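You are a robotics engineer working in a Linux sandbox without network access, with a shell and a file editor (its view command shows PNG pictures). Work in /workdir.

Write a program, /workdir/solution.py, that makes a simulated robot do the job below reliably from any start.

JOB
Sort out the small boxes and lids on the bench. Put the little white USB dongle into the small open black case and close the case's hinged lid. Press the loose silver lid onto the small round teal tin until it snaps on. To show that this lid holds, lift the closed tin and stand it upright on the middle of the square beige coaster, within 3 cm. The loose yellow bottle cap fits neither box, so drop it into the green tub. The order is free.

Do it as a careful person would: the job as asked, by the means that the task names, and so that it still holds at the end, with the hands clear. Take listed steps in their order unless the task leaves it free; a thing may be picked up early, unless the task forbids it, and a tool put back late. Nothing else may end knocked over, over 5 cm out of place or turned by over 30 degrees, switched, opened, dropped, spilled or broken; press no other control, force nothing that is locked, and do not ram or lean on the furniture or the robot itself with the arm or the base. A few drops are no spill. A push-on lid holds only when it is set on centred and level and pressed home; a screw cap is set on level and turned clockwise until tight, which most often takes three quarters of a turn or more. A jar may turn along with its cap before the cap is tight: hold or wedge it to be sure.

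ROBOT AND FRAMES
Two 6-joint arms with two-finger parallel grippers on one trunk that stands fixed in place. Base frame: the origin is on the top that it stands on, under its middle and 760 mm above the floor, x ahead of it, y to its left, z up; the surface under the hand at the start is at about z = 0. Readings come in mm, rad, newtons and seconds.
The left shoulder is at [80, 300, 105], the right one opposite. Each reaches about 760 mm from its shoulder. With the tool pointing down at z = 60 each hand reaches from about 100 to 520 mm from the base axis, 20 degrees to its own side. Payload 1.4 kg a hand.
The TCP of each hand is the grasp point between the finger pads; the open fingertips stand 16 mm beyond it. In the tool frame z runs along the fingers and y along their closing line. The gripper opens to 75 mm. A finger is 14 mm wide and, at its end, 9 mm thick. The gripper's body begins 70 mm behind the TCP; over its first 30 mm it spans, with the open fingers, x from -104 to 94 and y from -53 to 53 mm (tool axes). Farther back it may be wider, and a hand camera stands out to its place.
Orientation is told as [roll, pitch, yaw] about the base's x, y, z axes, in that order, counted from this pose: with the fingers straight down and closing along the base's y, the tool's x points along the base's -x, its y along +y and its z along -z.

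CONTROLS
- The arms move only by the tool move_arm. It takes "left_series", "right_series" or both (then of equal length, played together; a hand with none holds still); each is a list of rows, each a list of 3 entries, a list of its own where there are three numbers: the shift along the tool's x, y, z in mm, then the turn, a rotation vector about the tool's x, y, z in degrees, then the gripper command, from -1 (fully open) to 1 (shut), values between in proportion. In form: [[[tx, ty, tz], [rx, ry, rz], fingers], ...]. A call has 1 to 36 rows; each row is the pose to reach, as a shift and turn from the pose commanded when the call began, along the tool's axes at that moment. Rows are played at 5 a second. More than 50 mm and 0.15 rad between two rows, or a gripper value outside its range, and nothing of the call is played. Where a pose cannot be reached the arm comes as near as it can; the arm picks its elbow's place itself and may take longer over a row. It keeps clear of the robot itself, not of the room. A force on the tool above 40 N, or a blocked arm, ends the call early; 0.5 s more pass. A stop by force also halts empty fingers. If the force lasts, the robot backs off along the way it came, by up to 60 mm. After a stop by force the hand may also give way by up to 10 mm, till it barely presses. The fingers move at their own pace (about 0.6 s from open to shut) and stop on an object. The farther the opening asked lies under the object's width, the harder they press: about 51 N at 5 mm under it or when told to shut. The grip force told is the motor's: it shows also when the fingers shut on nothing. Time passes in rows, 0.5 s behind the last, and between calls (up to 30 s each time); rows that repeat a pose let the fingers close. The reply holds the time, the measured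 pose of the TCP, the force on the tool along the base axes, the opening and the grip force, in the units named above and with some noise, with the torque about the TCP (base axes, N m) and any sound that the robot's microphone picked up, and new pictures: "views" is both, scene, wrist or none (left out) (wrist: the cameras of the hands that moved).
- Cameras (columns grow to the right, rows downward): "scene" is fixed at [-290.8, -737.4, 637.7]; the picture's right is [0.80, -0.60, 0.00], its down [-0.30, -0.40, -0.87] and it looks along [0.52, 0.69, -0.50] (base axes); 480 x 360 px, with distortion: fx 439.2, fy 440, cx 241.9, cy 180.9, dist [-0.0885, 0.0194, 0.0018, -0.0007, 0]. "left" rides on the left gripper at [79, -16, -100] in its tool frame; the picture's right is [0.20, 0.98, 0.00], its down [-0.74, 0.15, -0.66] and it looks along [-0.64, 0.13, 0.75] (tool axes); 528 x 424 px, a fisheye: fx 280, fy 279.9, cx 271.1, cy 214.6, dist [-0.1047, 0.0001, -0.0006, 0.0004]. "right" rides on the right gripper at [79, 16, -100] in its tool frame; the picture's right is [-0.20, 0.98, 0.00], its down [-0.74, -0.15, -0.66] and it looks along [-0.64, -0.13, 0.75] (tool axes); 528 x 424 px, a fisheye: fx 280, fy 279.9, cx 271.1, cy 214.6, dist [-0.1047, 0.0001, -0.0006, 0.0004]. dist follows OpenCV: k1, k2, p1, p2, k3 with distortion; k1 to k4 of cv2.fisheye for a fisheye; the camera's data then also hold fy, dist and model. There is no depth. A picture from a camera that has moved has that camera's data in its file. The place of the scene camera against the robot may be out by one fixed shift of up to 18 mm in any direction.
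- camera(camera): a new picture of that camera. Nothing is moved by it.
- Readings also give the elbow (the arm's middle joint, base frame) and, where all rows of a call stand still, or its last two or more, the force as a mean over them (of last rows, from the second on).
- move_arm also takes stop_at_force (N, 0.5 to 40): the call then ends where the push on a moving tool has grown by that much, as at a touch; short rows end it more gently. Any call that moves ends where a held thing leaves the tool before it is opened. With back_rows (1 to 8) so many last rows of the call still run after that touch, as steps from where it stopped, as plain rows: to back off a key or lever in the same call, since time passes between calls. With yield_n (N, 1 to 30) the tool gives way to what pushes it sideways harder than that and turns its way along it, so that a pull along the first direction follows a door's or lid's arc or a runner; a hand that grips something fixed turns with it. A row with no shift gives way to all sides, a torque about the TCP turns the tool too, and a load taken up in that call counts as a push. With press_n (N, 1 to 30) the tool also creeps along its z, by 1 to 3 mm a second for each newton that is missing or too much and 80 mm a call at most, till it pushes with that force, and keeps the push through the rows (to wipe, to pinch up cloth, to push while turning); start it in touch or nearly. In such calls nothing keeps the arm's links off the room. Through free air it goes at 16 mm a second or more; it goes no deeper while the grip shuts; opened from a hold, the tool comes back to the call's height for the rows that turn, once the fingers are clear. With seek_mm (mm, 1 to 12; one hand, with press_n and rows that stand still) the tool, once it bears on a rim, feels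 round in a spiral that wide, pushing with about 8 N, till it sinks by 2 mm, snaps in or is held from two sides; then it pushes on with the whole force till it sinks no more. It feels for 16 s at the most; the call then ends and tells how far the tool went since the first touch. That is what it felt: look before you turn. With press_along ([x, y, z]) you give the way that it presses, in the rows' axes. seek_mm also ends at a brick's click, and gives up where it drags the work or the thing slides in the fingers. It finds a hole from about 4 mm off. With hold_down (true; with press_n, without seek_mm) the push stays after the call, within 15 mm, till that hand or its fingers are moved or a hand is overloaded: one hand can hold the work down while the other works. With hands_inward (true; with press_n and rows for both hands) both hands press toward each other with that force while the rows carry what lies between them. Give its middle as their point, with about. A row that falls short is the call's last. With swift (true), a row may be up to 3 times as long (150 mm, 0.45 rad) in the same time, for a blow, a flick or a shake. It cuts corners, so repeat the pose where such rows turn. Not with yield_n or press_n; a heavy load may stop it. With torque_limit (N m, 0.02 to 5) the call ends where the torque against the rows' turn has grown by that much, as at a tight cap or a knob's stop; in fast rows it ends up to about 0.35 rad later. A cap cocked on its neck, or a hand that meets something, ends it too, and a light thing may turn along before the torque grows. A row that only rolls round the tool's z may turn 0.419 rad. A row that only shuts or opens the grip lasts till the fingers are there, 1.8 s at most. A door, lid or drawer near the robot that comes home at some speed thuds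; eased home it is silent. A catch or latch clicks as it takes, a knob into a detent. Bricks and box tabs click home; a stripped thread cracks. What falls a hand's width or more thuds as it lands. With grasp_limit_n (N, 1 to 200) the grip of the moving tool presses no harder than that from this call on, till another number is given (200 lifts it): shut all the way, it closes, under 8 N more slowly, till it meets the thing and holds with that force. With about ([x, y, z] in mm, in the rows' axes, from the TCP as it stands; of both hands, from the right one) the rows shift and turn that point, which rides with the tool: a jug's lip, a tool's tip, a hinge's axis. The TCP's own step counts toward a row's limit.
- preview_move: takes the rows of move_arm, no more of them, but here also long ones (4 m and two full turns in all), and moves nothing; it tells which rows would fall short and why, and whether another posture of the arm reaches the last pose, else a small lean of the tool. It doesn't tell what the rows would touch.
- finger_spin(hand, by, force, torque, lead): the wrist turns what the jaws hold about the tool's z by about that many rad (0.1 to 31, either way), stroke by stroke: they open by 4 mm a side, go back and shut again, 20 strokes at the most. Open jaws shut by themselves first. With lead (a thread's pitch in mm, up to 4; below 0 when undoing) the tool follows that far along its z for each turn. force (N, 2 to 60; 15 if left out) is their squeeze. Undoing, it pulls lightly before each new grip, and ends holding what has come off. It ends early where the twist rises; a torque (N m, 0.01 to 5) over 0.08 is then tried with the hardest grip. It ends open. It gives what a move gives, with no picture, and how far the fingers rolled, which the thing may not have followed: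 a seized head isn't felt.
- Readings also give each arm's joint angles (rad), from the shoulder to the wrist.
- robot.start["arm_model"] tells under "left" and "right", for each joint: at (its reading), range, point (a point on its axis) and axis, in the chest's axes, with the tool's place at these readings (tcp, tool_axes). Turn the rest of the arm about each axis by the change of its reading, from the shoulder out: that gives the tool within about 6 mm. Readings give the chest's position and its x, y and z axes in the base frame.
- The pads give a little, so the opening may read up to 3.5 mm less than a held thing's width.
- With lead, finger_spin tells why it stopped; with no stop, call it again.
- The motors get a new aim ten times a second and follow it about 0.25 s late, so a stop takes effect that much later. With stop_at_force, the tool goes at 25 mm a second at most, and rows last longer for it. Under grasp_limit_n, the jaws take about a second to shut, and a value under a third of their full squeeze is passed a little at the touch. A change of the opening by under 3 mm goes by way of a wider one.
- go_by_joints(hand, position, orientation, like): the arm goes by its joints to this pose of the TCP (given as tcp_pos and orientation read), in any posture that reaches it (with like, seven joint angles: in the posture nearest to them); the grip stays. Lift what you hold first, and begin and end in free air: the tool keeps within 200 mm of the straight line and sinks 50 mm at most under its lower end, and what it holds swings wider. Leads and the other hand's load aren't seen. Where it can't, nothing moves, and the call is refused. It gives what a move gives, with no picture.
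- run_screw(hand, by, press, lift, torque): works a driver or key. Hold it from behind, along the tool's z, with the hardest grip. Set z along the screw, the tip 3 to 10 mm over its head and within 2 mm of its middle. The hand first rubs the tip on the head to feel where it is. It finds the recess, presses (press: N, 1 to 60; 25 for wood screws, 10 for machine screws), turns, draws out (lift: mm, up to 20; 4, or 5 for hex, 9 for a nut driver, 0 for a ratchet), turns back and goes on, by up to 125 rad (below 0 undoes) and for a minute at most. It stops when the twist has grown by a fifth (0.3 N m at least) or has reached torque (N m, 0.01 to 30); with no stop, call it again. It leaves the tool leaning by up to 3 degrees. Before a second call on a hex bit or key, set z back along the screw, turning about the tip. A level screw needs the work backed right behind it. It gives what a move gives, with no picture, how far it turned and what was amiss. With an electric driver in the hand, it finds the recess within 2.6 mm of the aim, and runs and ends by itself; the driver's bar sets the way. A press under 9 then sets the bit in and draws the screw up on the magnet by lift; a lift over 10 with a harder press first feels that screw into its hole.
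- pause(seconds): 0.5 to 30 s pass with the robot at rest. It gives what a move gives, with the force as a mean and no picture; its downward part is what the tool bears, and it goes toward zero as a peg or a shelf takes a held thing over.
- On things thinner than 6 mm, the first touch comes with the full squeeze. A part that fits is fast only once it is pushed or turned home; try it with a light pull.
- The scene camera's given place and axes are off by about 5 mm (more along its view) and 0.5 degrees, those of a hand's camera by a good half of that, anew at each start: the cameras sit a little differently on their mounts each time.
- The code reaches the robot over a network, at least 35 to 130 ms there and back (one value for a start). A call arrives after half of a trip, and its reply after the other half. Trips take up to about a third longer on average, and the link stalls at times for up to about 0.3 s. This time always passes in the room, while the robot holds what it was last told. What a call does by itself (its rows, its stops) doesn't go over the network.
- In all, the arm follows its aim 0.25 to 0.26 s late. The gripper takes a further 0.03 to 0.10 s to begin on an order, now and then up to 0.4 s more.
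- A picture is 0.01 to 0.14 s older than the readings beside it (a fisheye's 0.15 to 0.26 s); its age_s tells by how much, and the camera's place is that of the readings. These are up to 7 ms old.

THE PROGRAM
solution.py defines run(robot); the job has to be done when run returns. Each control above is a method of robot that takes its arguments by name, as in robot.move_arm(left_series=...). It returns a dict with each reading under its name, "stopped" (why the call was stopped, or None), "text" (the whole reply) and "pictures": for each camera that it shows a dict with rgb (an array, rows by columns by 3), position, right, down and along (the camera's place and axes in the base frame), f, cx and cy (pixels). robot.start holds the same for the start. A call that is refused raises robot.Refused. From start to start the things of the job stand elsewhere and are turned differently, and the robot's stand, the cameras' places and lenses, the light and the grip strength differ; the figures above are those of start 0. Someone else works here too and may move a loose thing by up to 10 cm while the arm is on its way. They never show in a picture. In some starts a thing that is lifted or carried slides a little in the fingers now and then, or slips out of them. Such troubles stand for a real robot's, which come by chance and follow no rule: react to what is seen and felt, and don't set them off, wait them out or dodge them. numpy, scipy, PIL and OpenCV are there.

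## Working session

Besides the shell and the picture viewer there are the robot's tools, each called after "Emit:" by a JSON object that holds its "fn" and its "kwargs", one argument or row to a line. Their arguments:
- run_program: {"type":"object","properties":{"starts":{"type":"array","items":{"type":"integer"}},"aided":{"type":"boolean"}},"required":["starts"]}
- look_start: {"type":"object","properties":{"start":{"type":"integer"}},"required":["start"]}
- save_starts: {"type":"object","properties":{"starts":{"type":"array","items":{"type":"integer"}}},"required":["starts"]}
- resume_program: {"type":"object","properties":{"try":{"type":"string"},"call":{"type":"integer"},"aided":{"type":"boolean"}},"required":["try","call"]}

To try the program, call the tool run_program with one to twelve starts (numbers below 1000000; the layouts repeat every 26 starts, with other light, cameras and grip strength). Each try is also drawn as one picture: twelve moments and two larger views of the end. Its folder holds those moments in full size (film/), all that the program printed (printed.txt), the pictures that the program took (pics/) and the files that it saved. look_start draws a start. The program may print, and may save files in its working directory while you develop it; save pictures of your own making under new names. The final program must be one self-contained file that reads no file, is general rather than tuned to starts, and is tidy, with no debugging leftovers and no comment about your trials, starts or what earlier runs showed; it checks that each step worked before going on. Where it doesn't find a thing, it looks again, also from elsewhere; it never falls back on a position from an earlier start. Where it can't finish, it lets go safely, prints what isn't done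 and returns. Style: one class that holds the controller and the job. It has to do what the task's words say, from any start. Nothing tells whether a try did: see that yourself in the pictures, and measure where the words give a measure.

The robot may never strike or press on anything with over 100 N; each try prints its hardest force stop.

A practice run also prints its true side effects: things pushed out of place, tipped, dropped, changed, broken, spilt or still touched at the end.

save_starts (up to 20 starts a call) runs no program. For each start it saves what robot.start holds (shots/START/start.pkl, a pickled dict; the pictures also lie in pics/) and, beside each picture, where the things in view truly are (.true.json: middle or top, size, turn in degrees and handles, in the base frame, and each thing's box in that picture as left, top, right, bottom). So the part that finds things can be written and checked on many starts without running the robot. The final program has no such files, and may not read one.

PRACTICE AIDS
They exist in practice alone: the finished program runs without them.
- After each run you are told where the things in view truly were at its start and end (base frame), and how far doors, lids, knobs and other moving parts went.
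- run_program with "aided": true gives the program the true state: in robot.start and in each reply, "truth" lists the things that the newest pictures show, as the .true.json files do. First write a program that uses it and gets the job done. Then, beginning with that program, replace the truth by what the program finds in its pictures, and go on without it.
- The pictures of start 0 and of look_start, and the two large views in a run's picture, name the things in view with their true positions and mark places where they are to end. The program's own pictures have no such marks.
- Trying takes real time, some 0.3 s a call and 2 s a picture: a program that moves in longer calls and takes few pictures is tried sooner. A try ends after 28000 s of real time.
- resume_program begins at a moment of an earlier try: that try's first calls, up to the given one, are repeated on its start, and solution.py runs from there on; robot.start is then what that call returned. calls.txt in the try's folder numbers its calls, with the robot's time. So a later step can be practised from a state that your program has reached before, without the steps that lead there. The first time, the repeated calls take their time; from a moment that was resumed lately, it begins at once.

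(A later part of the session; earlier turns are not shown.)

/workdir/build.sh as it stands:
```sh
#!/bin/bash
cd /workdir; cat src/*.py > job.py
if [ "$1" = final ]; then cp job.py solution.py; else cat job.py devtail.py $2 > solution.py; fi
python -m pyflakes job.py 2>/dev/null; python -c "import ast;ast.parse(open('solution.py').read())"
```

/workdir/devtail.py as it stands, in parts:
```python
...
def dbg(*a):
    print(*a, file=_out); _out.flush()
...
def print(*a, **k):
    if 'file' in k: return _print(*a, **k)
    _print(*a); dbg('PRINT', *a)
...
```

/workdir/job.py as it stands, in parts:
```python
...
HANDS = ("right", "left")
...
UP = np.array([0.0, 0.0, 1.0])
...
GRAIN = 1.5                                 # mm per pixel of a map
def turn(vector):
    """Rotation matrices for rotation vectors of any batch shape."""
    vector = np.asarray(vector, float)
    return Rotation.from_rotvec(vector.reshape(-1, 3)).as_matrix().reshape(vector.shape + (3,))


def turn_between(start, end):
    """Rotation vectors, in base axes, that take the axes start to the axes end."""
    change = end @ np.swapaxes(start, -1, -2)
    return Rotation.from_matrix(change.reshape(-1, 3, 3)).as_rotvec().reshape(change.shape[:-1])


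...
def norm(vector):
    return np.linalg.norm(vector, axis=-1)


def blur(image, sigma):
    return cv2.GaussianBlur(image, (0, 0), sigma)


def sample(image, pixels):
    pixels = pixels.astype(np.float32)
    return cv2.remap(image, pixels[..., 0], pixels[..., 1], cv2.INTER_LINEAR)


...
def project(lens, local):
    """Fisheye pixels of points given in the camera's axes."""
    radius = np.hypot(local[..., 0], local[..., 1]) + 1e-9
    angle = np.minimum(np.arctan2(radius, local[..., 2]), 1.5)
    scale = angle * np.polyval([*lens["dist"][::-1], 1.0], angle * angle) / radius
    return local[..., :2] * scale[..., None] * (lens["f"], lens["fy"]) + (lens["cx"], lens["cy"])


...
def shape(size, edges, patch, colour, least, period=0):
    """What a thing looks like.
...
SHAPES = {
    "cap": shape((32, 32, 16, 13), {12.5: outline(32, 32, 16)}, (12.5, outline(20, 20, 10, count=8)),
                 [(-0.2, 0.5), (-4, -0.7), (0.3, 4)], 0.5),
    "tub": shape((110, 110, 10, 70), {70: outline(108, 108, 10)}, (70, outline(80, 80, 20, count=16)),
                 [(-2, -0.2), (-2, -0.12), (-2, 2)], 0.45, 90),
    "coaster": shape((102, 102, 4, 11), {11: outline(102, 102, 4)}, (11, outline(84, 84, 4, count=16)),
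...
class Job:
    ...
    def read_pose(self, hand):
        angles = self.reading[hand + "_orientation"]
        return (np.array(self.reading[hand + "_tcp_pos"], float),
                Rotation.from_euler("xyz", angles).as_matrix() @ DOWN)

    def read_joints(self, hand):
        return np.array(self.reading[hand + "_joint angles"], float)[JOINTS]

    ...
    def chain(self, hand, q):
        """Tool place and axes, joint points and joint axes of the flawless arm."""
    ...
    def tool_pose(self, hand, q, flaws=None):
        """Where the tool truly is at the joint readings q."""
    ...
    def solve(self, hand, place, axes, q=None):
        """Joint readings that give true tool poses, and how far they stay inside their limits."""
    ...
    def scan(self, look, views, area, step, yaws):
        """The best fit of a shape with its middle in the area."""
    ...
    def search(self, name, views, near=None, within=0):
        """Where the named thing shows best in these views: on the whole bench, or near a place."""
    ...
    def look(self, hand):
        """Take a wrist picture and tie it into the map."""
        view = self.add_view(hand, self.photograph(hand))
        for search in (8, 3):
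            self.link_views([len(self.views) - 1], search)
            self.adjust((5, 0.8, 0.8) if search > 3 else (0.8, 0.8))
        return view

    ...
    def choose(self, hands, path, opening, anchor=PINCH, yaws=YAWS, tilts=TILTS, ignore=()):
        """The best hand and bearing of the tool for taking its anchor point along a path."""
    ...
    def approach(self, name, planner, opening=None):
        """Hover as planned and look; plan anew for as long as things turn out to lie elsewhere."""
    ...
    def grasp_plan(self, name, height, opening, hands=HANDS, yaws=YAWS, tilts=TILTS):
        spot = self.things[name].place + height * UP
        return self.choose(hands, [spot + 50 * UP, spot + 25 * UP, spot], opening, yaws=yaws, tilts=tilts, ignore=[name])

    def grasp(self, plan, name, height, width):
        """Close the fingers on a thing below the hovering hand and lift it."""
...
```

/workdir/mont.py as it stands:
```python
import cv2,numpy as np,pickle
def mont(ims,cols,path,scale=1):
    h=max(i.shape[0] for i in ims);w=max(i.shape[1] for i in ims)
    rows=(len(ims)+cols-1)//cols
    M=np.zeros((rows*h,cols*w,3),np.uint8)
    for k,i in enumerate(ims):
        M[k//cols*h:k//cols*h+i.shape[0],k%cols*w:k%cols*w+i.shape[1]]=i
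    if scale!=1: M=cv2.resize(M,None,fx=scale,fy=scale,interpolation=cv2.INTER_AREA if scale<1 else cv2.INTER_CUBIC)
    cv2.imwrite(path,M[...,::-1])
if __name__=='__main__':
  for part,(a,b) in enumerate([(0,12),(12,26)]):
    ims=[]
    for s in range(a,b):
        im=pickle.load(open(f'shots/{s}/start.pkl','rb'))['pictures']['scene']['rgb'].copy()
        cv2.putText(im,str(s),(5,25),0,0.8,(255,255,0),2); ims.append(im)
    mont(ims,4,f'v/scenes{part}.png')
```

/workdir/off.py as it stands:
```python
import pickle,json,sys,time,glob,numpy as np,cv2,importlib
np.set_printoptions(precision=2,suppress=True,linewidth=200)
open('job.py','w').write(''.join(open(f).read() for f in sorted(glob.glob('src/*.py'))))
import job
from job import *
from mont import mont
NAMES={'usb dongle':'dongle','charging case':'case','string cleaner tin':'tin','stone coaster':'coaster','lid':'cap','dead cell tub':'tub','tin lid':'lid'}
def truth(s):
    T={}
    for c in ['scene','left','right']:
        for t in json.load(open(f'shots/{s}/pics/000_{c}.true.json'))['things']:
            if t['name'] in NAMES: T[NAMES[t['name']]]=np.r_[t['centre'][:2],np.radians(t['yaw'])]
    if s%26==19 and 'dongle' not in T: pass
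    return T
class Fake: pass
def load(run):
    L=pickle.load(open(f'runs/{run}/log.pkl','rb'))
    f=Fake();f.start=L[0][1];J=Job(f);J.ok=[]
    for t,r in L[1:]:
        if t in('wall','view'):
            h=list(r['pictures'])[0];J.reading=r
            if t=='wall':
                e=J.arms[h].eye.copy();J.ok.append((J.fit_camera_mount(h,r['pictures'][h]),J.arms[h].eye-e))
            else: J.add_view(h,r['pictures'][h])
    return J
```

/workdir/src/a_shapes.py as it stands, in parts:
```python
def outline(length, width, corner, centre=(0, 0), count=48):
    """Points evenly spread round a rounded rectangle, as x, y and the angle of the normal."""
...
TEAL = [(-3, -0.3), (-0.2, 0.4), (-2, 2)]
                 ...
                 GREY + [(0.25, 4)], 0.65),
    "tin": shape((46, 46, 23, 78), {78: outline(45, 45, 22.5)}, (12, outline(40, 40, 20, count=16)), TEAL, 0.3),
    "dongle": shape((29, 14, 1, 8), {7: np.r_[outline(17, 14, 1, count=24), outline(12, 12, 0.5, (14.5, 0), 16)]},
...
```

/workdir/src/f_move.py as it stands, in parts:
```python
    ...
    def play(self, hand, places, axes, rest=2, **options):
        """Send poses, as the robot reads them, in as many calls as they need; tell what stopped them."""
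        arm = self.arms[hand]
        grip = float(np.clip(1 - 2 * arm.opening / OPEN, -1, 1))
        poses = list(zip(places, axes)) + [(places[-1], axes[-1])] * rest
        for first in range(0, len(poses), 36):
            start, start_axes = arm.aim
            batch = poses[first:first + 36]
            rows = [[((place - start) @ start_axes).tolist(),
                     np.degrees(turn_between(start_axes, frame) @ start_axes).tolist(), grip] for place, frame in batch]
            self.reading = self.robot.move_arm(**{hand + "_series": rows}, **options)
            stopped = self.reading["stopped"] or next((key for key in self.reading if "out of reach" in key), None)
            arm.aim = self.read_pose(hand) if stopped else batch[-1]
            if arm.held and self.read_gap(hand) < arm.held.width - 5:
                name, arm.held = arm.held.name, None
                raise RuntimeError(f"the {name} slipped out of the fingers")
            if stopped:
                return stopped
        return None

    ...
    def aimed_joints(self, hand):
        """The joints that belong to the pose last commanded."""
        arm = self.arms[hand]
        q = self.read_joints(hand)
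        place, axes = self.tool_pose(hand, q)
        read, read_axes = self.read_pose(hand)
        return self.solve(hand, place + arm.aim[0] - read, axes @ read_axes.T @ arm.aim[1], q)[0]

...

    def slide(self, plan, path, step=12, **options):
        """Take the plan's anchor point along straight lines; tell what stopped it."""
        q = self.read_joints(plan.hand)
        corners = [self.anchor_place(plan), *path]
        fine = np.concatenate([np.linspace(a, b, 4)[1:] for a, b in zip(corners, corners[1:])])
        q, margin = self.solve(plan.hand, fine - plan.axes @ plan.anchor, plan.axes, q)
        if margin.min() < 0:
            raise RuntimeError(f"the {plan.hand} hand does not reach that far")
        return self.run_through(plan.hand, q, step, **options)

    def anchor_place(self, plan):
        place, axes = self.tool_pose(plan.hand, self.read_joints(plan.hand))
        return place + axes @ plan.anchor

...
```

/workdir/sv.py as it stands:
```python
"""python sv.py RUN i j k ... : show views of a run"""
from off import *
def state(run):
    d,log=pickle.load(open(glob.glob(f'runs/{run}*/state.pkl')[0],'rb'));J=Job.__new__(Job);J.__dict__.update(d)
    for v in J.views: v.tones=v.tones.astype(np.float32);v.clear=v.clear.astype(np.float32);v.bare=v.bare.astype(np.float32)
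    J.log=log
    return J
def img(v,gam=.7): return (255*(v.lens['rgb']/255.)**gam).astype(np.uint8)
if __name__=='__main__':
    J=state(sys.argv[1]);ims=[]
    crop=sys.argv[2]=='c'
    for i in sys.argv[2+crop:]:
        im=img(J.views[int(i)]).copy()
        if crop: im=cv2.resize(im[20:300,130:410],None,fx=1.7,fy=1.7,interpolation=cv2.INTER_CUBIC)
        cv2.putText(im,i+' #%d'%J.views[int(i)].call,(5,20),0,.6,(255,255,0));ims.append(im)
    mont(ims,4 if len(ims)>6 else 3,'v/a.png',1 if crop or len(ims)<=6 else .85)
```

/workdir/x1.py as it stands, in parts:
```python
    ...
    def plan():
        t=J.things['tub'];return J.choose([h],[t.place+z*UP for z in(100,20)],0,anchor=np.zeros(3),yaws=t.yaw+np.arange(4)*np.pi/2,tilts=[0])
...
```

```bash
cd /workdir && grep touch runs/011_start4/debug.txt | cut -c1-220; ls runs/010_start4; tail -5 runs/010_start4/calls.txt | cut -c1-200; python - <<'E'
from sv import *
J=state('010')
for h in HANDS: print(h,J.arms[h].flaws[6:12]*1000, J.arms[h].limits.round(2).tolist())
print(J.log[91][2]['text'])
E
```

```text
touch 4 [-0.6  0.2  4.6] [ 2.4 -0.5  0.6] dq [-0.04, 0.19, 0.02, -0.24, 0.02, -0.05] tau [-0.09, -0.28, -0.94, -0.56, 0.04, 0.03]
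touch 2 [-0.2  0.2  3.3] [-0.9  0.1  0.7] dq [-0.04, 0.18, 0.2, -0.4, 0.02, -0.06] tau [0.02, -0.01, 0.16, 0.23, -0.01, -0.02]
touch 1 [-0.3  0.5  2.1] [-0.1  0.4  1.5] dq [-0.16, 0.28, 0.08, -0.28, 0.02, -0.05] tau [0.06, -0.17, -0.23, 0.09, -0.1, 0.01]
touch 0 [0.3 0.8 1.7] [-0.5 -0.2  1.6] dq [-0.27, 0.28, 0.25, -0.39, 0.02, -0.17] tau [-0.03, -0.16, -0.16, 0.17, 0.02, -0.02]
touch -1 [0.4 1.  0.3] [-0.  -0.9  1.3] dq [-0.33, 0.23, 0.19, -0.27, 0.02, -0.17] tau [-0.13, -0.16, -0.27, 0.03, 0.12, -0.03]
touch -2 [ 0.5  1.  -0.2] [-0.7 -0.5  2.5] dq [-0.33, 0.11, 0.36, -0.44, 0.02, -0.17] tau [-0.07, -0.25, -0.25, 0.26, 0.05, -0.03]
touch -3 [ 0.2  1.3 -0.8] [-0.8 -1.4  6.5] dq [-0.45, 0.17, 0.42, -0.61, 0.02, -0.17] tau [-0.2, -0.73, -0.99, 0.41, 0.13, -0.07]
touch -4 [ 0.   0.9 -1.1] [-0.9 -0.2 11.8] dq [-0.28, 0.18, 0.59, -0.9, 0.02, -0.17] tau [-0.03, -1.36, -1.92, 0.67, -0.17, -0.03]
touch -6 [-1.3  1.1 -1.9] [-0.  -1.3 18.8] dq [-0.34, 0.3, 0.75, -1.47, 0.02, -0.18] tau [-0.19, -2.31, -3.59, 0.7, -0.14, -0.04]
touch -8 [-2.3  1.4 -3.1] [ 1.  -3.2 23.2] dq [-0.45, 0.38, 0.85, -1.88, 0.02, -0.18] tau [-0.46, -2.96, -4.82, 0.57, 0.08, -0.09]
touch -11 [-4.3  1.1 -4.2] [-0.3 -0.5 26.7] dq [-0.17, 0.65, 1.06, -2.75, 0.14, -0.01] tau [-0.07, -3.24, -4.88, 1.09, -0.42, -0.02]
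touch 4 [ 0.8 -0.6  5.2] [ 2.2  1.6 -0.3] dq [0.23, 0.19, 0.03, 0.0, 0.18, 0.09] tau [0.21, -0.12, -0.79, -0.65, -0.05, -0.12]
touch 2 [0.4 0.1 4. ] [1.5 0.9 0.9] dq [0.11, 0.21, 0.19, -0.24, 0.18, 0.09] tau [0.07, -0.47, -0.78, -0.43, 0.04, -0.08]
touch 1 [1.3 0.6 4. ] [1.1 0.4 1.1] dq [0.11, 0.28, 0.32, -0.21, 0.18, 0.09] tau [-0.02, -0.48, -0.62, -0.28, 0.07, -0.05]
touch 0 [0.4 0.  2.3] [1.2 1.1 0.7] dq [0.11, 0.35, 0.05, -0.13, 0.18, 0.09] tau [0.21, -0.38, -0.67, -0.39, -0.03, -0.07]
touch -1 [0.8 0.3 2.3] [0.  0.1 0.7] dq [0.11, 0.42, 0.19, -0.22, 0.18, 0.09] tau [0.04, -0.26, -0.19, -0.02, 0.02, -0.0]
touch -2 [0.5 0.1 1.1] [-1.  -0.4  0.6] dq [0.12, 0.49, 0.03, -0.13, 0.18, 0.1] tau [0.02, -0.12, 0.19, 0.25, -0.0, 0.04]
touch -3 [ 0.8  0.3 -0.1] [-0.3 -0.4  1.3] dq [0.12, 0.45, 0.05, -0.05, 0.18, 0.1] tau [-0.09, -0.45, -0.18, 0.1, 0.09, 0.02]
touch -4 [ 0.7  0.3 -0.5] [-1.9 -1.1  1.7] dq [0.12, 0.47, 0.18, -0.25, 0.18, 0.1] tau [-0.06, -0.41, 0.32, 0.53, 0.06, 0.1]
touch -6 [ 0.7  0.3 -0.5] [-0.7  0.2  4.9] dq [0.12, 0.62, 0.44, -0.66, 0.18, 0.1] tau [0.18, -1.75, -1.03, 0.1, 0.13, 0.02]
touch -8 [ 1.1  0.1 -1.4] [ 1.1  1.9 11.1] dq [0.0, 0.65, 0.58, -0.83, -0.16, 0.1] tau [0.5, -4.22, -3.27, -0.48, 0.29, -0.09]
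touch -11 [ 0.6 -0.4 -1.6] [-0.4  1.1 14.4] dq [-0.11, 0.88, 0.84, -1.44, -0.45, -0.01] tau [0.46, -5.28, -3.51, -0.09, 0.42, -0.02]
touch -14 [ 0.9 -0.9 -2.7] [-0.7  2.4 20.3] dq [-0.17, 1.29, 0.63, -1.35, -0.74, -0.13] tau [0.96, -7.45, -5.02, -0.2, 0.46, -0.04]
calls.txt
debug.txt
film
film.png
pics
printed.txt
solution.py
state.pkl
120 282.4 s move_arm
121 284.1 s move_arm
122 286.3 s move_arm
123 287.3 s move_arm
124 292.3 s move_arm
right [ 0.    1.12  4.87  7.79 10.98  0.18] [[-2.58, 3.02], [-1.54, 2.06], [0.03, 3.05], [-1.54, 1.54], [0.03, 3.11], [-2.06, 2.06]]
left [0.   0.73 4.24 8.17 9.79 0.4 ] [[-2.58, 3.02], [-1.54, 2.06], [0.03, 3.05], [-1.54, 1.54], [0.03, 3.11], [-2.06, 2.06]]
t: 227.8
left_tcp_pos: [291.3, 374.0, 160.7]
left_orientation: [-0.024, -0.084, 0.339]
left_wrist_force: [0.7, -1.3, -0.6]
left_ft_torque: [-0.01, 0.0, -0.01]
left_finger_gap: 0.1
left_grasp_force: 42.9
left_joint angles: [-0.326, -0.012, 0.0, 1.686, 1.384, 1.548, 0.01]
left_elbow: [77.7, 305.9, 372.6]
right_tcp_pos: [209.0, -176.1, 95.6]
right_orientation: [0.008, -0.007, 0.532]
right_wrist_force: [0.5, 0.9, 1.7]
right_ft_torque: [-0.01, -0.03, -0.01]
right_finger_gap: 47.2
right_grasp_force: 55.2
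right_joint angles: [0.658, -0.133, 0.0, 2.065, 1.201, 1.562, 0.126]
right_elbow: [47.5, -309.9, 366.6]
right joints allow a turn about the tool's z of: [2.094, -2.269]
chest position: [-0.1, 0.1, 105.0]
chest axes: [[1.0, 0.0, 0.0], [0.0, 1.0, 0.0], [0.0, 0.0, 1.0]]
stopped in row 6 (right hand): the force on the tool changed by as much as was asked; the commanded pose now lies on the row's line, as far along as the tool got
```

```bash
cd /workdir && python - <<'E'
import re
s=open('src/f_move.py').read()
s=s.replace('''            arm.aim = self.read_pose(hand) if stopped else batch[-1]
''','''            arm.aim = self.read_pose(hand) if stopped else batch[-1]
            if stopped and "row's line" in stopped:
                line = np.linspace([start] + [place for place, _ in batch[:-1]], [place for place, _ in batch], 9, axis=1)
                row, part = np.unravel_index(norm(line - arm.aim[0]).argmin(), line.shape[:2])
                arm.aim = line[row, part], batch[row][1]
''')
s=s.replace('''    def slide(self, plan, path, step=12, **options):
        """Take the plan's anchor point along straight lines; tell what stopped it."""
        q = self.read_joints(plan.hand)
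        corners = [self.anchor_place(plan), *path]
        fine = np.concatenate([np.linspace(a, b, 4)[1:] for a, b in zip(corners, corners[1:])])
        q, margin = self.solve(plan.hand, fine - plan.axes @ plan.anchor, plan.axes, q)
''','''    def slide(self, plan, path, step=12, leans=0.0, **options):
        """Take the plan's anchor point along straight lines; tell what stopped it."""
        q = self.read_joints(plan.hand)
        lean = turn_between(plan.axes, self.tool_pose(plan.hand, q)[1]) @ plan.axes[:, 1]
        corners = np.c_[[self.anchor_place(plan), *path], np.r_[lean, np.broadcast_to(leans, len(path))]]
        fine = np.concatenate([np.linspace(a, b, 4)[1:] for a, b in zip(corners, corners[1:])])
        axes = plan.axes @ turn(fine[:, 3:] * (0, 1, 0))
        q, margin = self.solve(plan.hand, fine[:, :3] - axes @ plan.anchor, axes, q)
''')
s=s.replace("/ 0.12)\n","/ min(0.12, step / 80))\n")
open('src/f_move.py','w').write(s)
E
cat > x2.py <<'E'
RESUME=('010_start4',35)
SOFT=np.array([2,2.1,2.6,30,30,30])*1e-3
def press(J,plan,forces):
    h=plan.hand;q0=J.aimed_joints(h);tcp,_,P,A=J.chain(h,J.read_joints(h));ax=J.tool_pose(h,J.read_joints(h))[1]
    tau=np.cross(A,tcp+ax@plan.anchor-P)@-UP/1000
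    for f in forces:
        a,b,_,_=J.chain(h,q0+(SOFT+J.arms[h].flaws[6:12])*tau*f)
        st=J.play(h,[a],[b],2)
        dbg('   press',f,J.anchor_place(plan)-J.things['tin'].place,J.reading[h+'_mean force'],[l for l in J.reading['text'].split('\n') if 'sound' in l or 'click' in l or 'hear' in l])
        if st: break
    a,b,_,_=J.chain(h,q0);J.play(h,[a],[b],2)
def EXPERIMENT(J):
    h='right';arm=J.arms[h]
    for n in('lid','tin'): J.things[n]=J.search(n,J.views,J.things[n].place,20)
    p=J.approach("lid", lambda: J.grasp_plan("lid", 8, 68, ["right"], tilts=[0]), 68)
    J.grasp(p,'lid',8,48);del J.things['lid'];J.look(h)
    def planner():
        return J.choose([h],[J.things['tin'].place+100*UP],60,anchor=arm.held.foot+(50,0,0),tilts=[0],ignore=['tin'])
    p=J.approach('tin',planner);p.anchor=arm.held.foot
    m=J.things['tin'].place;near=p.axes[:,0];L=np.radians(-15)
    def at(t): dbg('   ',t,(J.anchor_place(p)-m)@p.axes*(1,1,-1),J.reading[h+'_mean force'])
    J.slide(p,[m+8*near+100*UP],leans=L);at('hover')
    J.slide(p,[m+8*near+80.5*UP],4,leans=L);at('down');J.look(h)
    J.slide(p,[m-2*near+80.5*UP],2,leans=L);at('across');J.look(h)
    J.slide(p,[m-2.8*near+74.4*UP],2);at('level');J.look(h)
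    J.slide(p,[m+73*UP],2);at('centre')
    press(J,p,[3,6,9,12,15,18,21,24,27,30,33]);at('after');J.look(h)
    J.slide(p,[m+90*UP],4);J.look(h)
E
./build.sh dev x2.py
```

```text
(no output)
```

Emit:
{"fn": "resume_program", "kwargs": {
  "try": "010_start4",
  "call": 35
}}

```text
start 4: the program ran to its end; ended at 107 s after 14 calls; force stops 0; side effects: string tin/cap is still touched; picture: runs/012_start4/film.png
truly, at the start (base frame, mm): usb dongle middle [186.0, 25.0, 4.0], turned -149.0 degrees; charging case middle [317.0, 216.0, 15.0], turned 179.0 degrees; charging case lid middle [317.0, 177.0, 58.0], turned to 100.0 degrees (shut 0.0, open 100.0); string cleaner tin middle [212.0, -178.0, 39.0], turned 117.0 degrees; stone coaster middle [287.0, 1.0, 6.0], turned -154.0 degrees; lid middle [250.0, -310.0, 7.0], turned 0.0 degrees; dead cell tub middle [276.0, -491.0, 35.0], turned -122.0 degrees; tin lid middle [350.0, -230.0, 6.0], turned 0.0 degrees; headphones middle [270.0, 430.0, 37.0], turned 80.0 degrees; pen pot middle [380.0, 590.0, 49.0], turned 0.0 degrees; marker pen middle [50.0, 530.0, 9.0], turned 70.0 degrees
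truly, at the end (base frame, mm): usb dongle middle [186.0, 25.0, 4.0], turned -149.0 degrees; charging case middle [317.0, 216.0, 15.0], turned 179.0 degrees; charging case lid middle [317.0, 177.0, 58.0], turned to 100.0 degrees (shut 0.0, open 100.0); string cleaner tin middle [212.0, -178.0, 39.0], turned 117.0 degrees; stone coaster middle [287.0, 1.0, 6.0], turned -154.0 degrees; lid middle [250.0, -310.0, 7.0], turned 0.0 degrees; dead cell tub middle [276.0, -491.0, 35.0], turned -122.0 degrees; tin lid middle [255.0, -156.0, 107.0], turned -45.0 degrees; headphones middle [270.0, 430.0, 37.0], turned 80.0 degrees; pen pot middle [380.0, 590.0, 49.0], turned 0.0 degrees; marker pen middle [50.0, 530.0, 9.0], turned 70.0 degrees; tumbler middle [150.0, 750.0, 46.0], turned 0.0 degrees
truly, parts that move: charging case lid turns from 0 (shut) to 100 (open) degrees: 100 at the start, 100 to 100 on the way, 100 at the end
Traceback (most recent call last):
  File "solution.py", line 945, in run
    EXPERIMENT(job)
    ~~~~~~~~~~^^^^^
  File "solution.py", line 970, in EXPERIMENT
    p=J.approach('tin',planner);p.anchor=arm.held.foot
  File "solution.py", line 744, in approach
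    raise RuntimeError(f"the {name} is not where it was")
RuntimeError: the tin is not where it was
```

```bash
cd /workdir && cut -c1-170 runs/012_start4/debug.txt | head -30; python sv.py 012 14 15 16
```

```text
      * search lid 14v (20,) -> [ 343.5 -220.6] yaw 0 score 0.98 e 0.98 c 1.00 0.1s
      * search tin 14v (20,) -> [ 202.6 -174.1] yaw 0 score 0.49 e 0.73 c 0.34 0.1s
      * choose right yaw 75 tilt 0 merit 2.94 room 27.9 0.0s
 36 t87 r travel<approach<EXPERIMENT n19  tcp [ 345.3 -217.2   70.8] z [ 0.1 -0.1] F [0.  0.2 1.7] gap 75.0  
 37 t88 r set_fingers<approach<EXPERIMENT n5  tcp [ 344.6 -217.6   70.2] z [-0.  -0.1] F [1.4 0.1 0.5] gap 67.7  
 38 t90 r photograph<look n2 {'views': 'wrist'} tcp [ 344.6 -217.6   70.2] z [-0.  -0.1] F [0.3 0.2 1.2] gap 67.7  
      * look view 14 matches 103 play [0.03, 0.03, -0.0, -0.02, -0.1, -0.01] 3.6s
      * search lid 1v (8,) -> [ 343.4 -220.7] yaw 0 score 0.99 e 0.99 c 1.00 0.0s
 39 t92 r slide<settle<grasp n6  tcp [ 343.8 -218.    42.2] z [ 0.  -0.1] F [0.3 0.  2.3] gap 67.7  
 40 t93 r settle<grasp<EXPERIMENT<run n2  tcp [ 344.1 -218.6   39.6] z [ 0.  -0.1] F [-1.   0.2  1. ] gap 67.7  
 41 t95 r slide<settle<grasp n5  tcp [ 344.5 -217.9   19. ] z [ 0.  -0.1] F [ 0.3 -0.1  1.5] gap 67.7  
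 42 t96 r settle<grasp<EXPERIMENT<run n2  tcp [ 342.7 -219.3   18.1] z [-0.2 -0.2] F [1.7 0.8 0.5] gap 67.7  
 43 t97 r settle<grasp<EXPERIMENT<run n2  tcp [ 343.5 -219.6   17.9] z [-0.1  0. ] F [ 1.3  0.1 -0.1] gap 67.7  
 44 t98 r settle<grasp<EXPERIMENT<run n2  tcp [ 343.2 -218.8   17.9] z [-0.1  0. ] F [-1.6 -0.5  0. ] gap 67.7  
 45 t100 r set_fingers<grasp<EXPERIMENT n5  tcp [ 345.2 -218.3   17.6] z [ 0.1 -0. ] F [-2.1 -0.9  0.1] gap 47.3  
 46 t101 r slide<grasp<EXPERIMENT n6  tcp [ 345.2 -218.1   47.1] z [ 0.1 -0. ] F [-0.6 -0.1 -1.4] gap 47.3  
 47 t102 r photograph<look n2 {'views': 'wrist'} tcp [ 345.2 -218.1   47.1] z [ 0.1 -0. ] F [ 1.1  0.6 -1.5] gap 47.3  
      * look view 15 matches 108 play [0.02, 0.03, 0.0, -0.06, -0.05, -0.03] 3.2s
      * choose right yaw 30 tilt 0 merit 3.00 room 102.5 0.0s
 48 t106 r travel<approach<EXPERIMENT n10  tcp [ 247.  -147.3  117.3] z [0.1 0.2] F [ 0.2  0.3 -2.5] gap 47.3  
 49 t107 r photograph<look n2 {'views': 'wrist'} tcp [ 247.  -147.3  117.3] z [0.1 0.2] F [ 2.   0.9 -0.4] gap 47.3  
      * look view 16 matches 122 play [-0.01, 0.04, -0.0, -0.09, 0.07, -0.03] 3.9s
      * search tin 1v (8,) -> [ 190.6 -186.1] yaw 0 score -0.00 e -0.07 c 0.00 0.0s
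      * search tin 1v (130,) -> [  68.6 -308.1] yaw 0 score 0.00 e 0.00 c 0.00 0.0s
PRINT Traceback (most recent call last):
  File "solution.py", line 945, in run
    EXPERIMENT(job)
    ~~~~~~~~~~^^^^^
  File "solution.py", line 970, in EXPERIMENT
    p=J.approach('tin',planner);p.anchor=arm.held.foot
```

View /workdir/v/a.png

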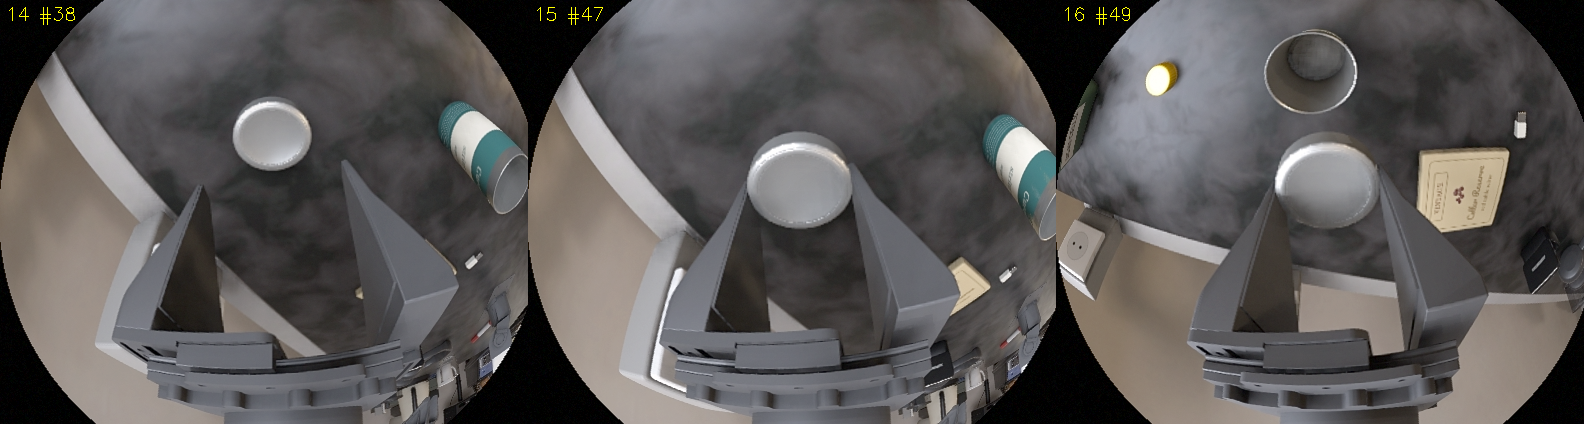

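```bash
cd /workdir && cat t3.py; cat t1.py; ls runs/007_start27
```

```text
from off import *
def simfit(A,B):
    a=A[:,0]+1j*A[:,1];b=B[:,0]+1j*B[:,1];w=np.ones(len(a))
    for i in range(20):
        M=np.c_[a-a.mean(),np.ones(len(a))];k=np.linalg.lstsq(M*w[:,None],b*w,rcond=None)[0];r=b-M@k;w=1/np.sqrt(1+np.abs(r)**2/2)
    return k,r,a.mean()
if __name__=='__main__':
  for d in sorted(glob.glob('runs/007*')):
    J=pickle.load(open(d+'/job.pkl','rb'));T=truth(int(d.split('start')[1]));t=time.time()
    F={n:J.search(n,J.views) for n in SHAPES}
    k,r,m=simfit(np.array([T[n][:2] for n in F]),np.array([F[n].place[:2] for n in F]))
    print(d,'scale %.4f rot %.2f'%(abs(k[0]),np.degrees(np.angle(k[0]))),'shift',np.round(k[1]-m,1),'t',round(time.time()-t,1))
    for n,e in zip(F,r):
        p=SHAPES[n].period or 1e-9
        print('    %-8s err %5.1f %5.1f yaw %6.1f score %.2f edges %.2f col %.2f'%(n,e.real,e.imag,(np.degrees(F[n].yaw-T[n][2])+p/2)%p-p/2,F[n].score,F[n].edges,F[n].colour))
    J.things=F;pickle.dump(J,open(d+'/job.pkl','wb'))
from off import *
for d in sorted(glob.glob('runs/007*')):
    run=d[5:];t=time.time();J=load(run);t1=time.time();ok=J.calibrate()
    m=norm(J.match_misfit()[0])
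    print(run,J.ok,ok,len(J.matches),len(m),np.median(m).round(2),'t',round(t1-t,1),round(time.time()-t1,1))
    for h in HANDS:
        f=J.arms[h].flaws;print('   ',np.degrees(f[:6]),np.degrees(f[7:11]),np.degrees(f[12:14]),f[14:17],f[17:],np.degrees(np.std([v.play for v in J.views if v.hand==h],0)))
    J.robot=None;pickle.dump(J,open(d+'/job.pkl','wb'))
calls.txt
film
film.png
job.pkl
log.pkl
pics
printed.txt
solution.py
```

```bash
cd /workdir && cat > t8.py <<'E'
from off import *
ANY=[(-9,9)]*3
names=sys.argv[1:]
SHAPES['tin'].colour=np.array(ANY)
for d in sorted(glob.glob('runs/007*')):
    J=pickle.load(open(d+'/job.pkl','rb'));out=[]
    for n in names:
        look=SHAPES[n];x,y,_=J.things[n].place;r=max(look.size[0]*.6,25)
        t=J.search(n,J.views,J.things[n].place,10)
        yaws=np.radians(np.arange(0,look.period or 1,6))
        f=max((J.scan(look,J.views,np.array(a,float),GRAIN,yaws) for a in([50,max(x-r,53),-600,500],[min(x+r,457),460,-600,500],[x-r,x+r,-600,y-r],[x-r,x+r,y+r,500])),key=lambda b:b.score)
        out.append('%s %.2f/%.2f@%d,%d'%(n,t.score,f.score,*f.place[:2]))
    print(d[9:],' '.join(out))
E
python t8.py tin lid cap dongle case tub coaster
```

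```text
start27 tin 0.86/0.35@327,-192 lid 0.98/0.46@162,-145 cap 0.94/0.01@241,-277 dongle 0.82/0.40@74,270 case 0.68/0.31@299,-390 tub 0.91/0.14@317,-490 coaster 0.97/0.15@388,54
start28 tin 0.81/0.29@157,357 lid 0.98/0.39@86,367 cap 0.94/0.00@237,-281 dongle 0.85/0.37@93,385 case 0.70/0.38@310,-411 tub 0.90/0.13@264,-365 coaster 0.97/0.15@204,-148
start29 tin 0.89/0.32@300,445 lid 0.97/0.40@80,-363 cap 0.94/0.00@239,-237 dongle 0.87/0.49@63,397 case 0.68/0.34@131,-576 tub 0.94/0.13@333,-231 coaster 0.94/0.19@248,135
start31 tin 0.83/0.56@110,307 lid 0.97/0.49@251,82 cap 0.95/0.01@259,-172 dongle 0.81/0.40@53,397 case 0.65/0.33@156,-574 tub 0.61/0.29@391,-234 coaster 0.95/0.16@398,-37
start32 tin 0.81/0.33@343,-189 lid 0.97/0.42@65,-358 cap 0.89/0.01@215,-231 dongle 0.88/0.47@87,397 case 0.68/0.36@382,-354 tub 0.90/0.12@362,-342 coaster 0.98/0.18@334,-6
start34 tin 0.68/0.38@123,365 lid 0.98/0.45@81,364 cap 0.96/0.01@218,-130 dongle 0.88/0.40@50,-586 case 0.77/0.31@83,-490 tub 0.94/0.11@284,-369 coaster 0.98/0.37@63,-583
start37 tin 0.86/0.35@129,279 lid 0.97/0.54@150,-204 cap 0.94/0.00@200,-304 dongle 0.75/0.40@66,-382 case 0.74/0.36@336,-478 tub 0.95/0.18@341,-556 coaster 0.98/0.24@378,-78
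start39 tin 0.80/0.35@306,136 lid 0.97/0.49@78,-357 cap 0.96/0.01@251,-179 dongle 0.87/0.47@75,397 case 0.69/0.35@320,-373 tub 0.91/0.20@324,-459 coaster 0.98/0.16@397,56
start42 tin 0.86/0.52@111,307 lid 0.98/0.46@189,-114 cap 0.87/0.02@215,-220 dongle 0.82/0.49@57,400 case 0.78/0.30@120,-579 tub 0.95/0.09@159,-270 coaster 0.97/0.20@159,114
start43 tin 0.92/0.41@122,304 lid 0.97/0.44@146,-148 cap 0.92/0.01@227,-222 dongle 0.82/0.49@71,396 case 0.65/0.33@131,-577 tub 0.92/0.12@363,-387 coaster 0.96/0.13@242,-40
start47 tin 0.87/0.37@329,-147 lid 0.97/0.42@84,-361 cap 0.92/0.01@399,-42 dongle 0.67/0.38@78,399 case 0.75/0.29@140,498 tub 0.90/0.17@340,-412 coaster 0.95/0.19@397,-93
start51 tin 0.81/0.39@435,342 lid 0.97/0.48@84,360 cap 0.95/0.01@241,-85 dongle 0.84/0.39@93,379 case 0.76/0.33@459,369 tub 0.93/0.08@304,-198 coaster 0.97/0.23@183,-591
```

```bash
cd /workdir && python - <<'E'
s=open('src/a_shapes.py').read()
s=s.replace('(12, outline(40, 40, 20, count=16)), TEAL, 0.3)','(78, outline(30, 30, 15, count=4)), [(-9, 9)] * 3, 0.55)')
open('src/a_shapes.py','w').write(s)
E
./build.sh dev x2.py
```

```text
(no output)
```

Emit:
{"fn": "resume_program", "kwargs": {
  "try": "010_start4",
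  "call": 35
}}

```text
start 4: the program ran to its end; ended at 146 s after 35 calls; force stops 0; side effects: string tin/cap is still touched; picture: runs/013_start4/film.png
truly, at the start (base frame, mm): usb dongle middle [186.0, 25.0, 4.0], turned -149.0 degrees; charging case middle [317.0, 216.0, 15.0], turned 179.0 degrees; charging case lid middle [317.0, 177.0, 58.0], turned to 100.0 degrees (shut 0.0, open 100.0); string cleaner tin middle [212.0, -178.0, 39.0], turned 117.0 degrees; stone coaster middle [287.0, 1.0, 6.0], turned -154.0 degrees; lid middle [250.0, -310.0, 7.0], turned 0.0 degrees; dead cell tub middle [276.0, -491.0, 35.0], turned -122.0 degrees; tin lid middle [350.0, -230.0, 6.0], turned 0.0 degrees; headphones middle [270.0, 430.0, 37.0], turned 80.0 degrees; pen pot middle [380.0, 590.0, 49.0], turned 0.0 degrees; marker pen middle [50.0, 530.0, 9.0], turned 70.0 degrees
truly, at the end (base frame, mm): usb dongle middle [186.0, 25.0, 4.0], turned -149.0 degrees; charging case middle [317.0, 216.0, 15.0], turned 179.0 degrees; charging case lid middle [317.0, 177.0, 58.0], turned to 100.0 degrees (shut 0.0, open 100.0); string cleaner tin middle [214.0, -177.0, 59.0], turned 117.0 degrees; stone coaster middle [287.0, 1.0, 6.0], turned -154.0 degrees; lid middle [250.0, -310.0, 7.0], turned 0.0 degrees; dead cell tub middle [276.0, -491.0, 35.0], turned -122.0 degrees; tin lid middle [214.0, -177.0, 96.0], turned -45.0 degrees; headphones middle [270.0, 430.0, 37.0], turned 80.0 degrees; pen pot middle [380.0, 590.0, 49.0], turned 0.0 degrees; marker pen middle [50.0, 530.0, 9.0], turned 70.0 degrees; tumbler middle [150.0, 750.0, 46.0], turned 0.0 degrees
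truly, parts that move: charging case lid turns from 0 (shut) to 100 (open) degrees: 100 at the start, 100 to 100 on the way, 100 at the end
```

```bash
cd /workdir && grep -A100 "view 16" runs/013_start4/debug.txt | cut -c1-190; python sv.py 013 c 16 17 18 19 20 21
```

```text
      * look view 16 matches 114 play [-0.07, 0.06, 0.03, -0.09, 0.05, -0.01] 4.0s
      * search tin 1v (8,) -> [ 204.4 -171.3] yaw 0 score 0.97 e 0.97 c 1.00 0.0s
 48 t109 r slide<EXPERIMENT<run n9  tcp [ 193.3 -176.5  117.4] z [12.5  7.4] F [1.7 0.3 0.7] gap 47.3  
    hover [ 9.2  1.  99. ] [1.25, 0.63, 1.79]
 49 t111 r slide<EXPERIMENT<run n9  tcp [ 195.2 -176.8   99. ] z [12.6  7.4] F [-0.5  1.2  1.8] gap 47.3  
    down [ 7.7 -0.1 80.7] [-0.22, 0.66, 1.35]
 50 t112 r photograph<look n2 {'views': 'wrist'} tcp [ 195.2 -176.8   99. ] z [12.6  7.4] F [-1.1  0.4  0.5] gap 47.3  
      * look view 17 matches 136 play [0.12, -0.03, 0.01, -0.01, -0.03, -0.03] 3.9s
 51 t116 r slide<EXPERIMENT<run n9  tcp [ 202.2 -173.1   97.9] z [12.5  7.1] F [-1.3 -1.4 -1.9] gap 47.3  
    across [-0.1 -0.5 79.5] [-1.77, -1.26, -1.27]
 52 t117 r photograph<look n2 {'views': 'wrist'} tcp [ 202.2 -173.1   97.9] z [12.5  7.1] F [-1.4 -0.5 -1.7] gap 47.3  
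      * look view 18 matches 196 play [0.04, -0.02, -0.01, 0.01, -0.01, 0.02] 3.4s
 53 t122 r slide<EXPERIMENT<run n14  tcp [ 209.2 -170.1   92.1] z [ 0.4 -0.2] F [-2.7 -0.8 -0.6] gap 47.3  
    level [-3.  -1.5 73.6] [-2.66, -0.74, -1.18]
 54 t123 r photograph<look n2 {'views': 'wrist'} tcp [ 209.2 -170.1   92.1] z [ 0.4 -0.2] F [-2.  -1.  -0.6] gap 47.3  
      * look view 19 matches 269 play [0.1, -0.02, -0.03, 0.01, 0.01, -0.0] 3.9s
 55 t126 r slide<EXPERIMENT<run n5  tcp [ 206.9 -170.4   91.7] z [ 0.2 -0.2] F [3.2 1.1 0.5] gap 47.3  
    centre [-0.9 -0.5 73.1] [2.4, 1.22, 0.83]
 56 t127 r press<EXPERIMENT<run<<module> n3  tcp [ 207.1 -170.    91.2] z [ 0.2 -0.2] F [0.1 0.8 1.4] gap 47.3  
   press 3 [ 1.2  0.4 72.7] [0.35, -0.19, 1.18] []
 57 t128 r press<EXPERIMENT<run<<module> n3  tcp [ 207.9 -170.2   90.8] z [ 0.2 -0.2] F [-0.4 -1.1  0.4] gap 47.3  
   press 6 [ 2.   0.2 72.2] [-0.53, -0.45, 0.91] []
 58 t129 r press<EXPERIMENT<run<<module> n3  tcp [ 207.4 -171.1   89.4] z [ 0.1 -0.3] F [-0.8  0.2  1. ] gap 47.3  
   press 9 [ 1.5 -0.7 70.9] [-0.47, 0.22, 1.5] []
 59 t131 r press<EXPERIMENT<run<<module> n3  tcp [ 207.6 -170.8   87.9] z [ 0.4 -0.2] F [1.6 1.6 0.6] gap 47.3  
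   press 12 [ 1.7 -0.4 69.4] [1.4, 1.2, 0.66] []
 60 t132 r press<EXPERIMENT<run<<module> n3  tcp [ 207.9 -170.5   87.6] z [ 0.4 -0.1] F [-0.9  1.6  1.2] gap 47.3  
   press 15 [ 2.1 -0.1 69. ] [0.3, 0.51, 1.17] []
 61 t133 r press<EXPERIMENT<run<<module> n3  tcp [ 207.8 -170.6   86.7] z [ 0.4 -0.2] F [ 0.5 -0.7  4.4] gap 47.3  
   press 18 [ 2.  -0.2 68.2] [-0.39, -0.31, 4.32] []
 62 t134 r press<EXPERIMENT<run<<module> n3  tcp [ 207.4 -170.9   86.3] z [ 0.3 -0.3] F [-0.3  0.3  9.4] gap 47.3  
   press 21 [ 1.6 -0.6 67.8] [1.07, 0.96, 9.34] []
 63 t135 r press<EXPERIMENT<run<<module> n3  tcp [ 207.4 -170.9   86.3] z [ 0.3 -0.3] F [0.8 0.  8.9] gap 47.3  
   press 24 [ 1.6 -0.6 67.8] [1.25, 1.05, 9.58] []
 64 t136 r press<EXPERIMENT<run<<module> n3  tcp [ 207.5 -170.4   85.4] z [ 0.2 -0.2] F [ 0.9 -0.8 10.6] gap 47.3  {'heard': 'snap'}
   press 27 [ 1.6 -0.1 66.9] [0.27, -0.05, 9.83] ['heard: snap']
 65 t138 r press<EXPERIMENT<run<<module> n3  tcp [ 207.1 -170.    85.4] z [ 0.2 -0.2] F [ 0.4  0.5 11. ] gap 47.3  
   press 30 [ 1.2  0.4 66.9] [0.77, 0.28, 10.49] []
 66 t139 r press<EXPERIMENT<run<<module> n3  tcp [ 207.5 -170.5   85.2] z [ 0.1 -0.2] F [ 0.   0.  16.5] gap 47.3  
   press 33 [ 1.6 -0.1 66.7] [-0.1, 0.25, 16.29] []
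 67 t140 r press<EXPERIMENT<run<<module> n3  tcp [ 207.4 -169.3   91.1] z [0.4 0.1] F [-2.  -1.4 -2.1] gap 47.3  
    after [-2.   0.2 72.6] [-0.47, -0.54, -2.21]
 68 t141 r photograph<look n2 {'views': 'wrist'} tcp [ 207.4 -169.3   91.1] z [0.4 0.1] F [ 0.7  0.2 -0.2] gap 47.3  
      * look view 20 matches 341 play [-0.1, -0.02, 0.02, -0.05, 0.07, -0.0] 4.5s
 69 t145 r slide<EXPERIMENT<run n8  tcp [ 206.6 -170.   106.3] z [0.3 0. ] F [ 1.  -0.1 -1.6] gap 47.3  
 70 t146 r photograph<look n2 {'views': 'wrist'} tcp [ 206.6 -170.   106.3] z [0.3 0. ] F [ 0.9  0.7 -2.3] gap 47.3  
      * look view 21 matches 386 play [-0.04, -0.01, 0.01, -0.09, 0.07, -0.01] 4.9s
```

View /workdir/v/a.png

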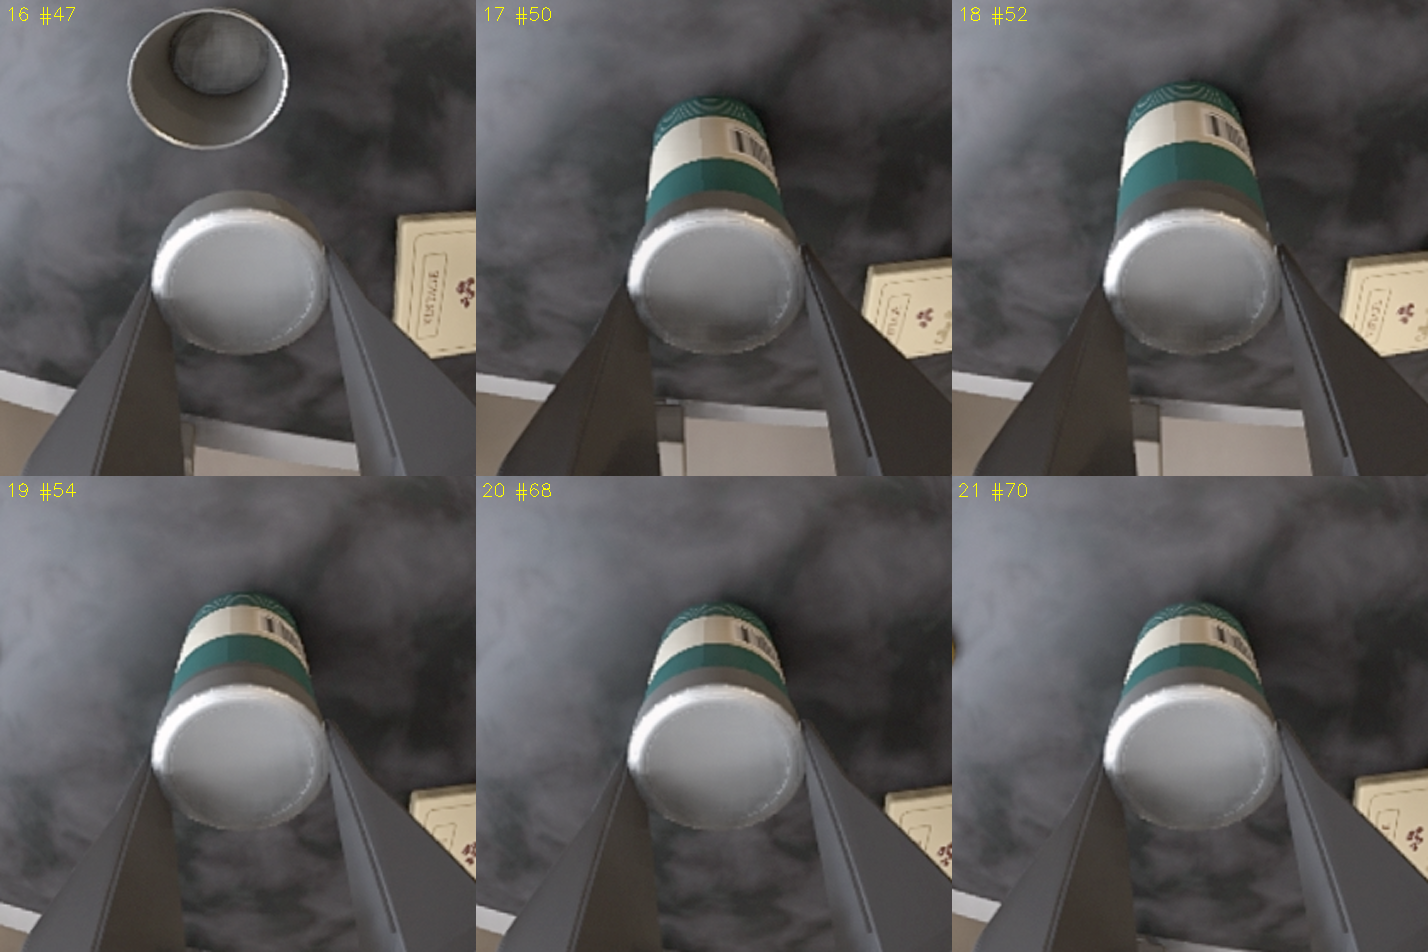

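```bash
cd /workdir && cat > t9.py <<'E'
from sv import *
def fit(J,v,r=23.5,h=10.5,show=None):
    arm=J.arms[v.hand];held=v.held
    ring=outline(2,2,1,count=48)[:,:2];side=np.array([0,1.,0]);front=np.cross(side,held.up)
    im=blur(v.tones.mean(2),.8)
    best=np.zeros(3)
    for span,n in(((10,10,.45),21),((1.5,1.5,.06),13)):
        T=best+np.stack(np.meshgrid(*[np.linspace(-s,s,n) for s in span],indexing='ij'),-1).reshape(-1,3)
        R=turn(T[:,2:]*side)
        def px(rad): 
            P=(ring@[front,side]*rad)@np.swapaxes(R,1,2)+(held.foot+h*held.up+T[:,:2]@[[1,0,0],[0,0,1]])[:,None]
            return project(v.lens,(P-arm.eye)@arm.eye_axes)
        w=1. if n==21 else .5
        d=sample(im,px(r-w))-sample(im,px(r+w))
        sc=np.tanh(d/.5).mean(1);k=sc.argmax();best=T[k]
    if show is not None:
        a=cv2.resize(img(v)[100:260,190:350],None,fx=3,fy=3,interpolation=cv2.INTER_CUBIC)
        for p in px(r)[k]: cv2.circle(a,tuple(((p-(190,100)+.5)*3-.5).round().astype(int)),1,(255,0,0),-1)
        show.append(a)
    return best*(1,1,57.3),sc[k]
if __name__=='__main__':
  S=[]
  for run,ids in(('010',[21,22,23,24]),('013',[15,16,17,19,21])):
    J=state(run)
    for i in ids:
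        print(run,i,*['%s %.2f'%fit(J,J.views[i],r,h,S if r==23.5 and h==10.5 else None) for r,h in((23.5,10.5),(24,10),(23.5,11.5))])
  mont(S[:8],4,'v/a.png',1)
E
python t9.py
```

```text
010 21 [ 1.   -2.   -2.58] 0.63 [ 0.   -1.25 -1.43] 0.63 [ 1.   -1.   -2.58] 0.63
010 22 [ 1.   -2.   -2.58] 0.60 [ 0.   -1.25 -1.43] 0.59 [ 1.   -1.   -2.58] 0.60
010 23 [ 1.   -2.   -2.58] 0.60 [ 0.   -1.25 -1.43] 0.60 [ 1.   -1.   -2.58] 0.60
010 24 [  2.25  -2.5  -25.21] 0.66 [  1.25  -2.   -22.35] 0.66 [  2.25  -1.5  -25.21] 0.66
013 15 [ 1.5  -4.25 -1.72] 0.81 [ 0.25 -3.25 -1.15] 0.82 [ 1.5  -3.25 -1.72] 0.81
013 16 [ 1.   -3.5  -2.01] 0.63 [ 0.   -2.75 -1.15] 0.61 [ 1.25 -3.   -1.43] 0.63
013 17 [ 1.   -3.5  -2.29] 0.63 [-0.25 -2.5  -1.72] 0.62 [ 1.   -2.5  -2.29] 0.63
013 19 [ 1.   -3.5  -2.29] 0.59 [ 0.   -2.75 -1.15] 0.59 [ 1.   -2.5  -2.29] 0.59
013 21 [ 1.   -3.5  -2.29] 0.57 [-0.25 -2.5  -1.43] 0.56 [ 1.   -2.5  -2.29] 0.57
```

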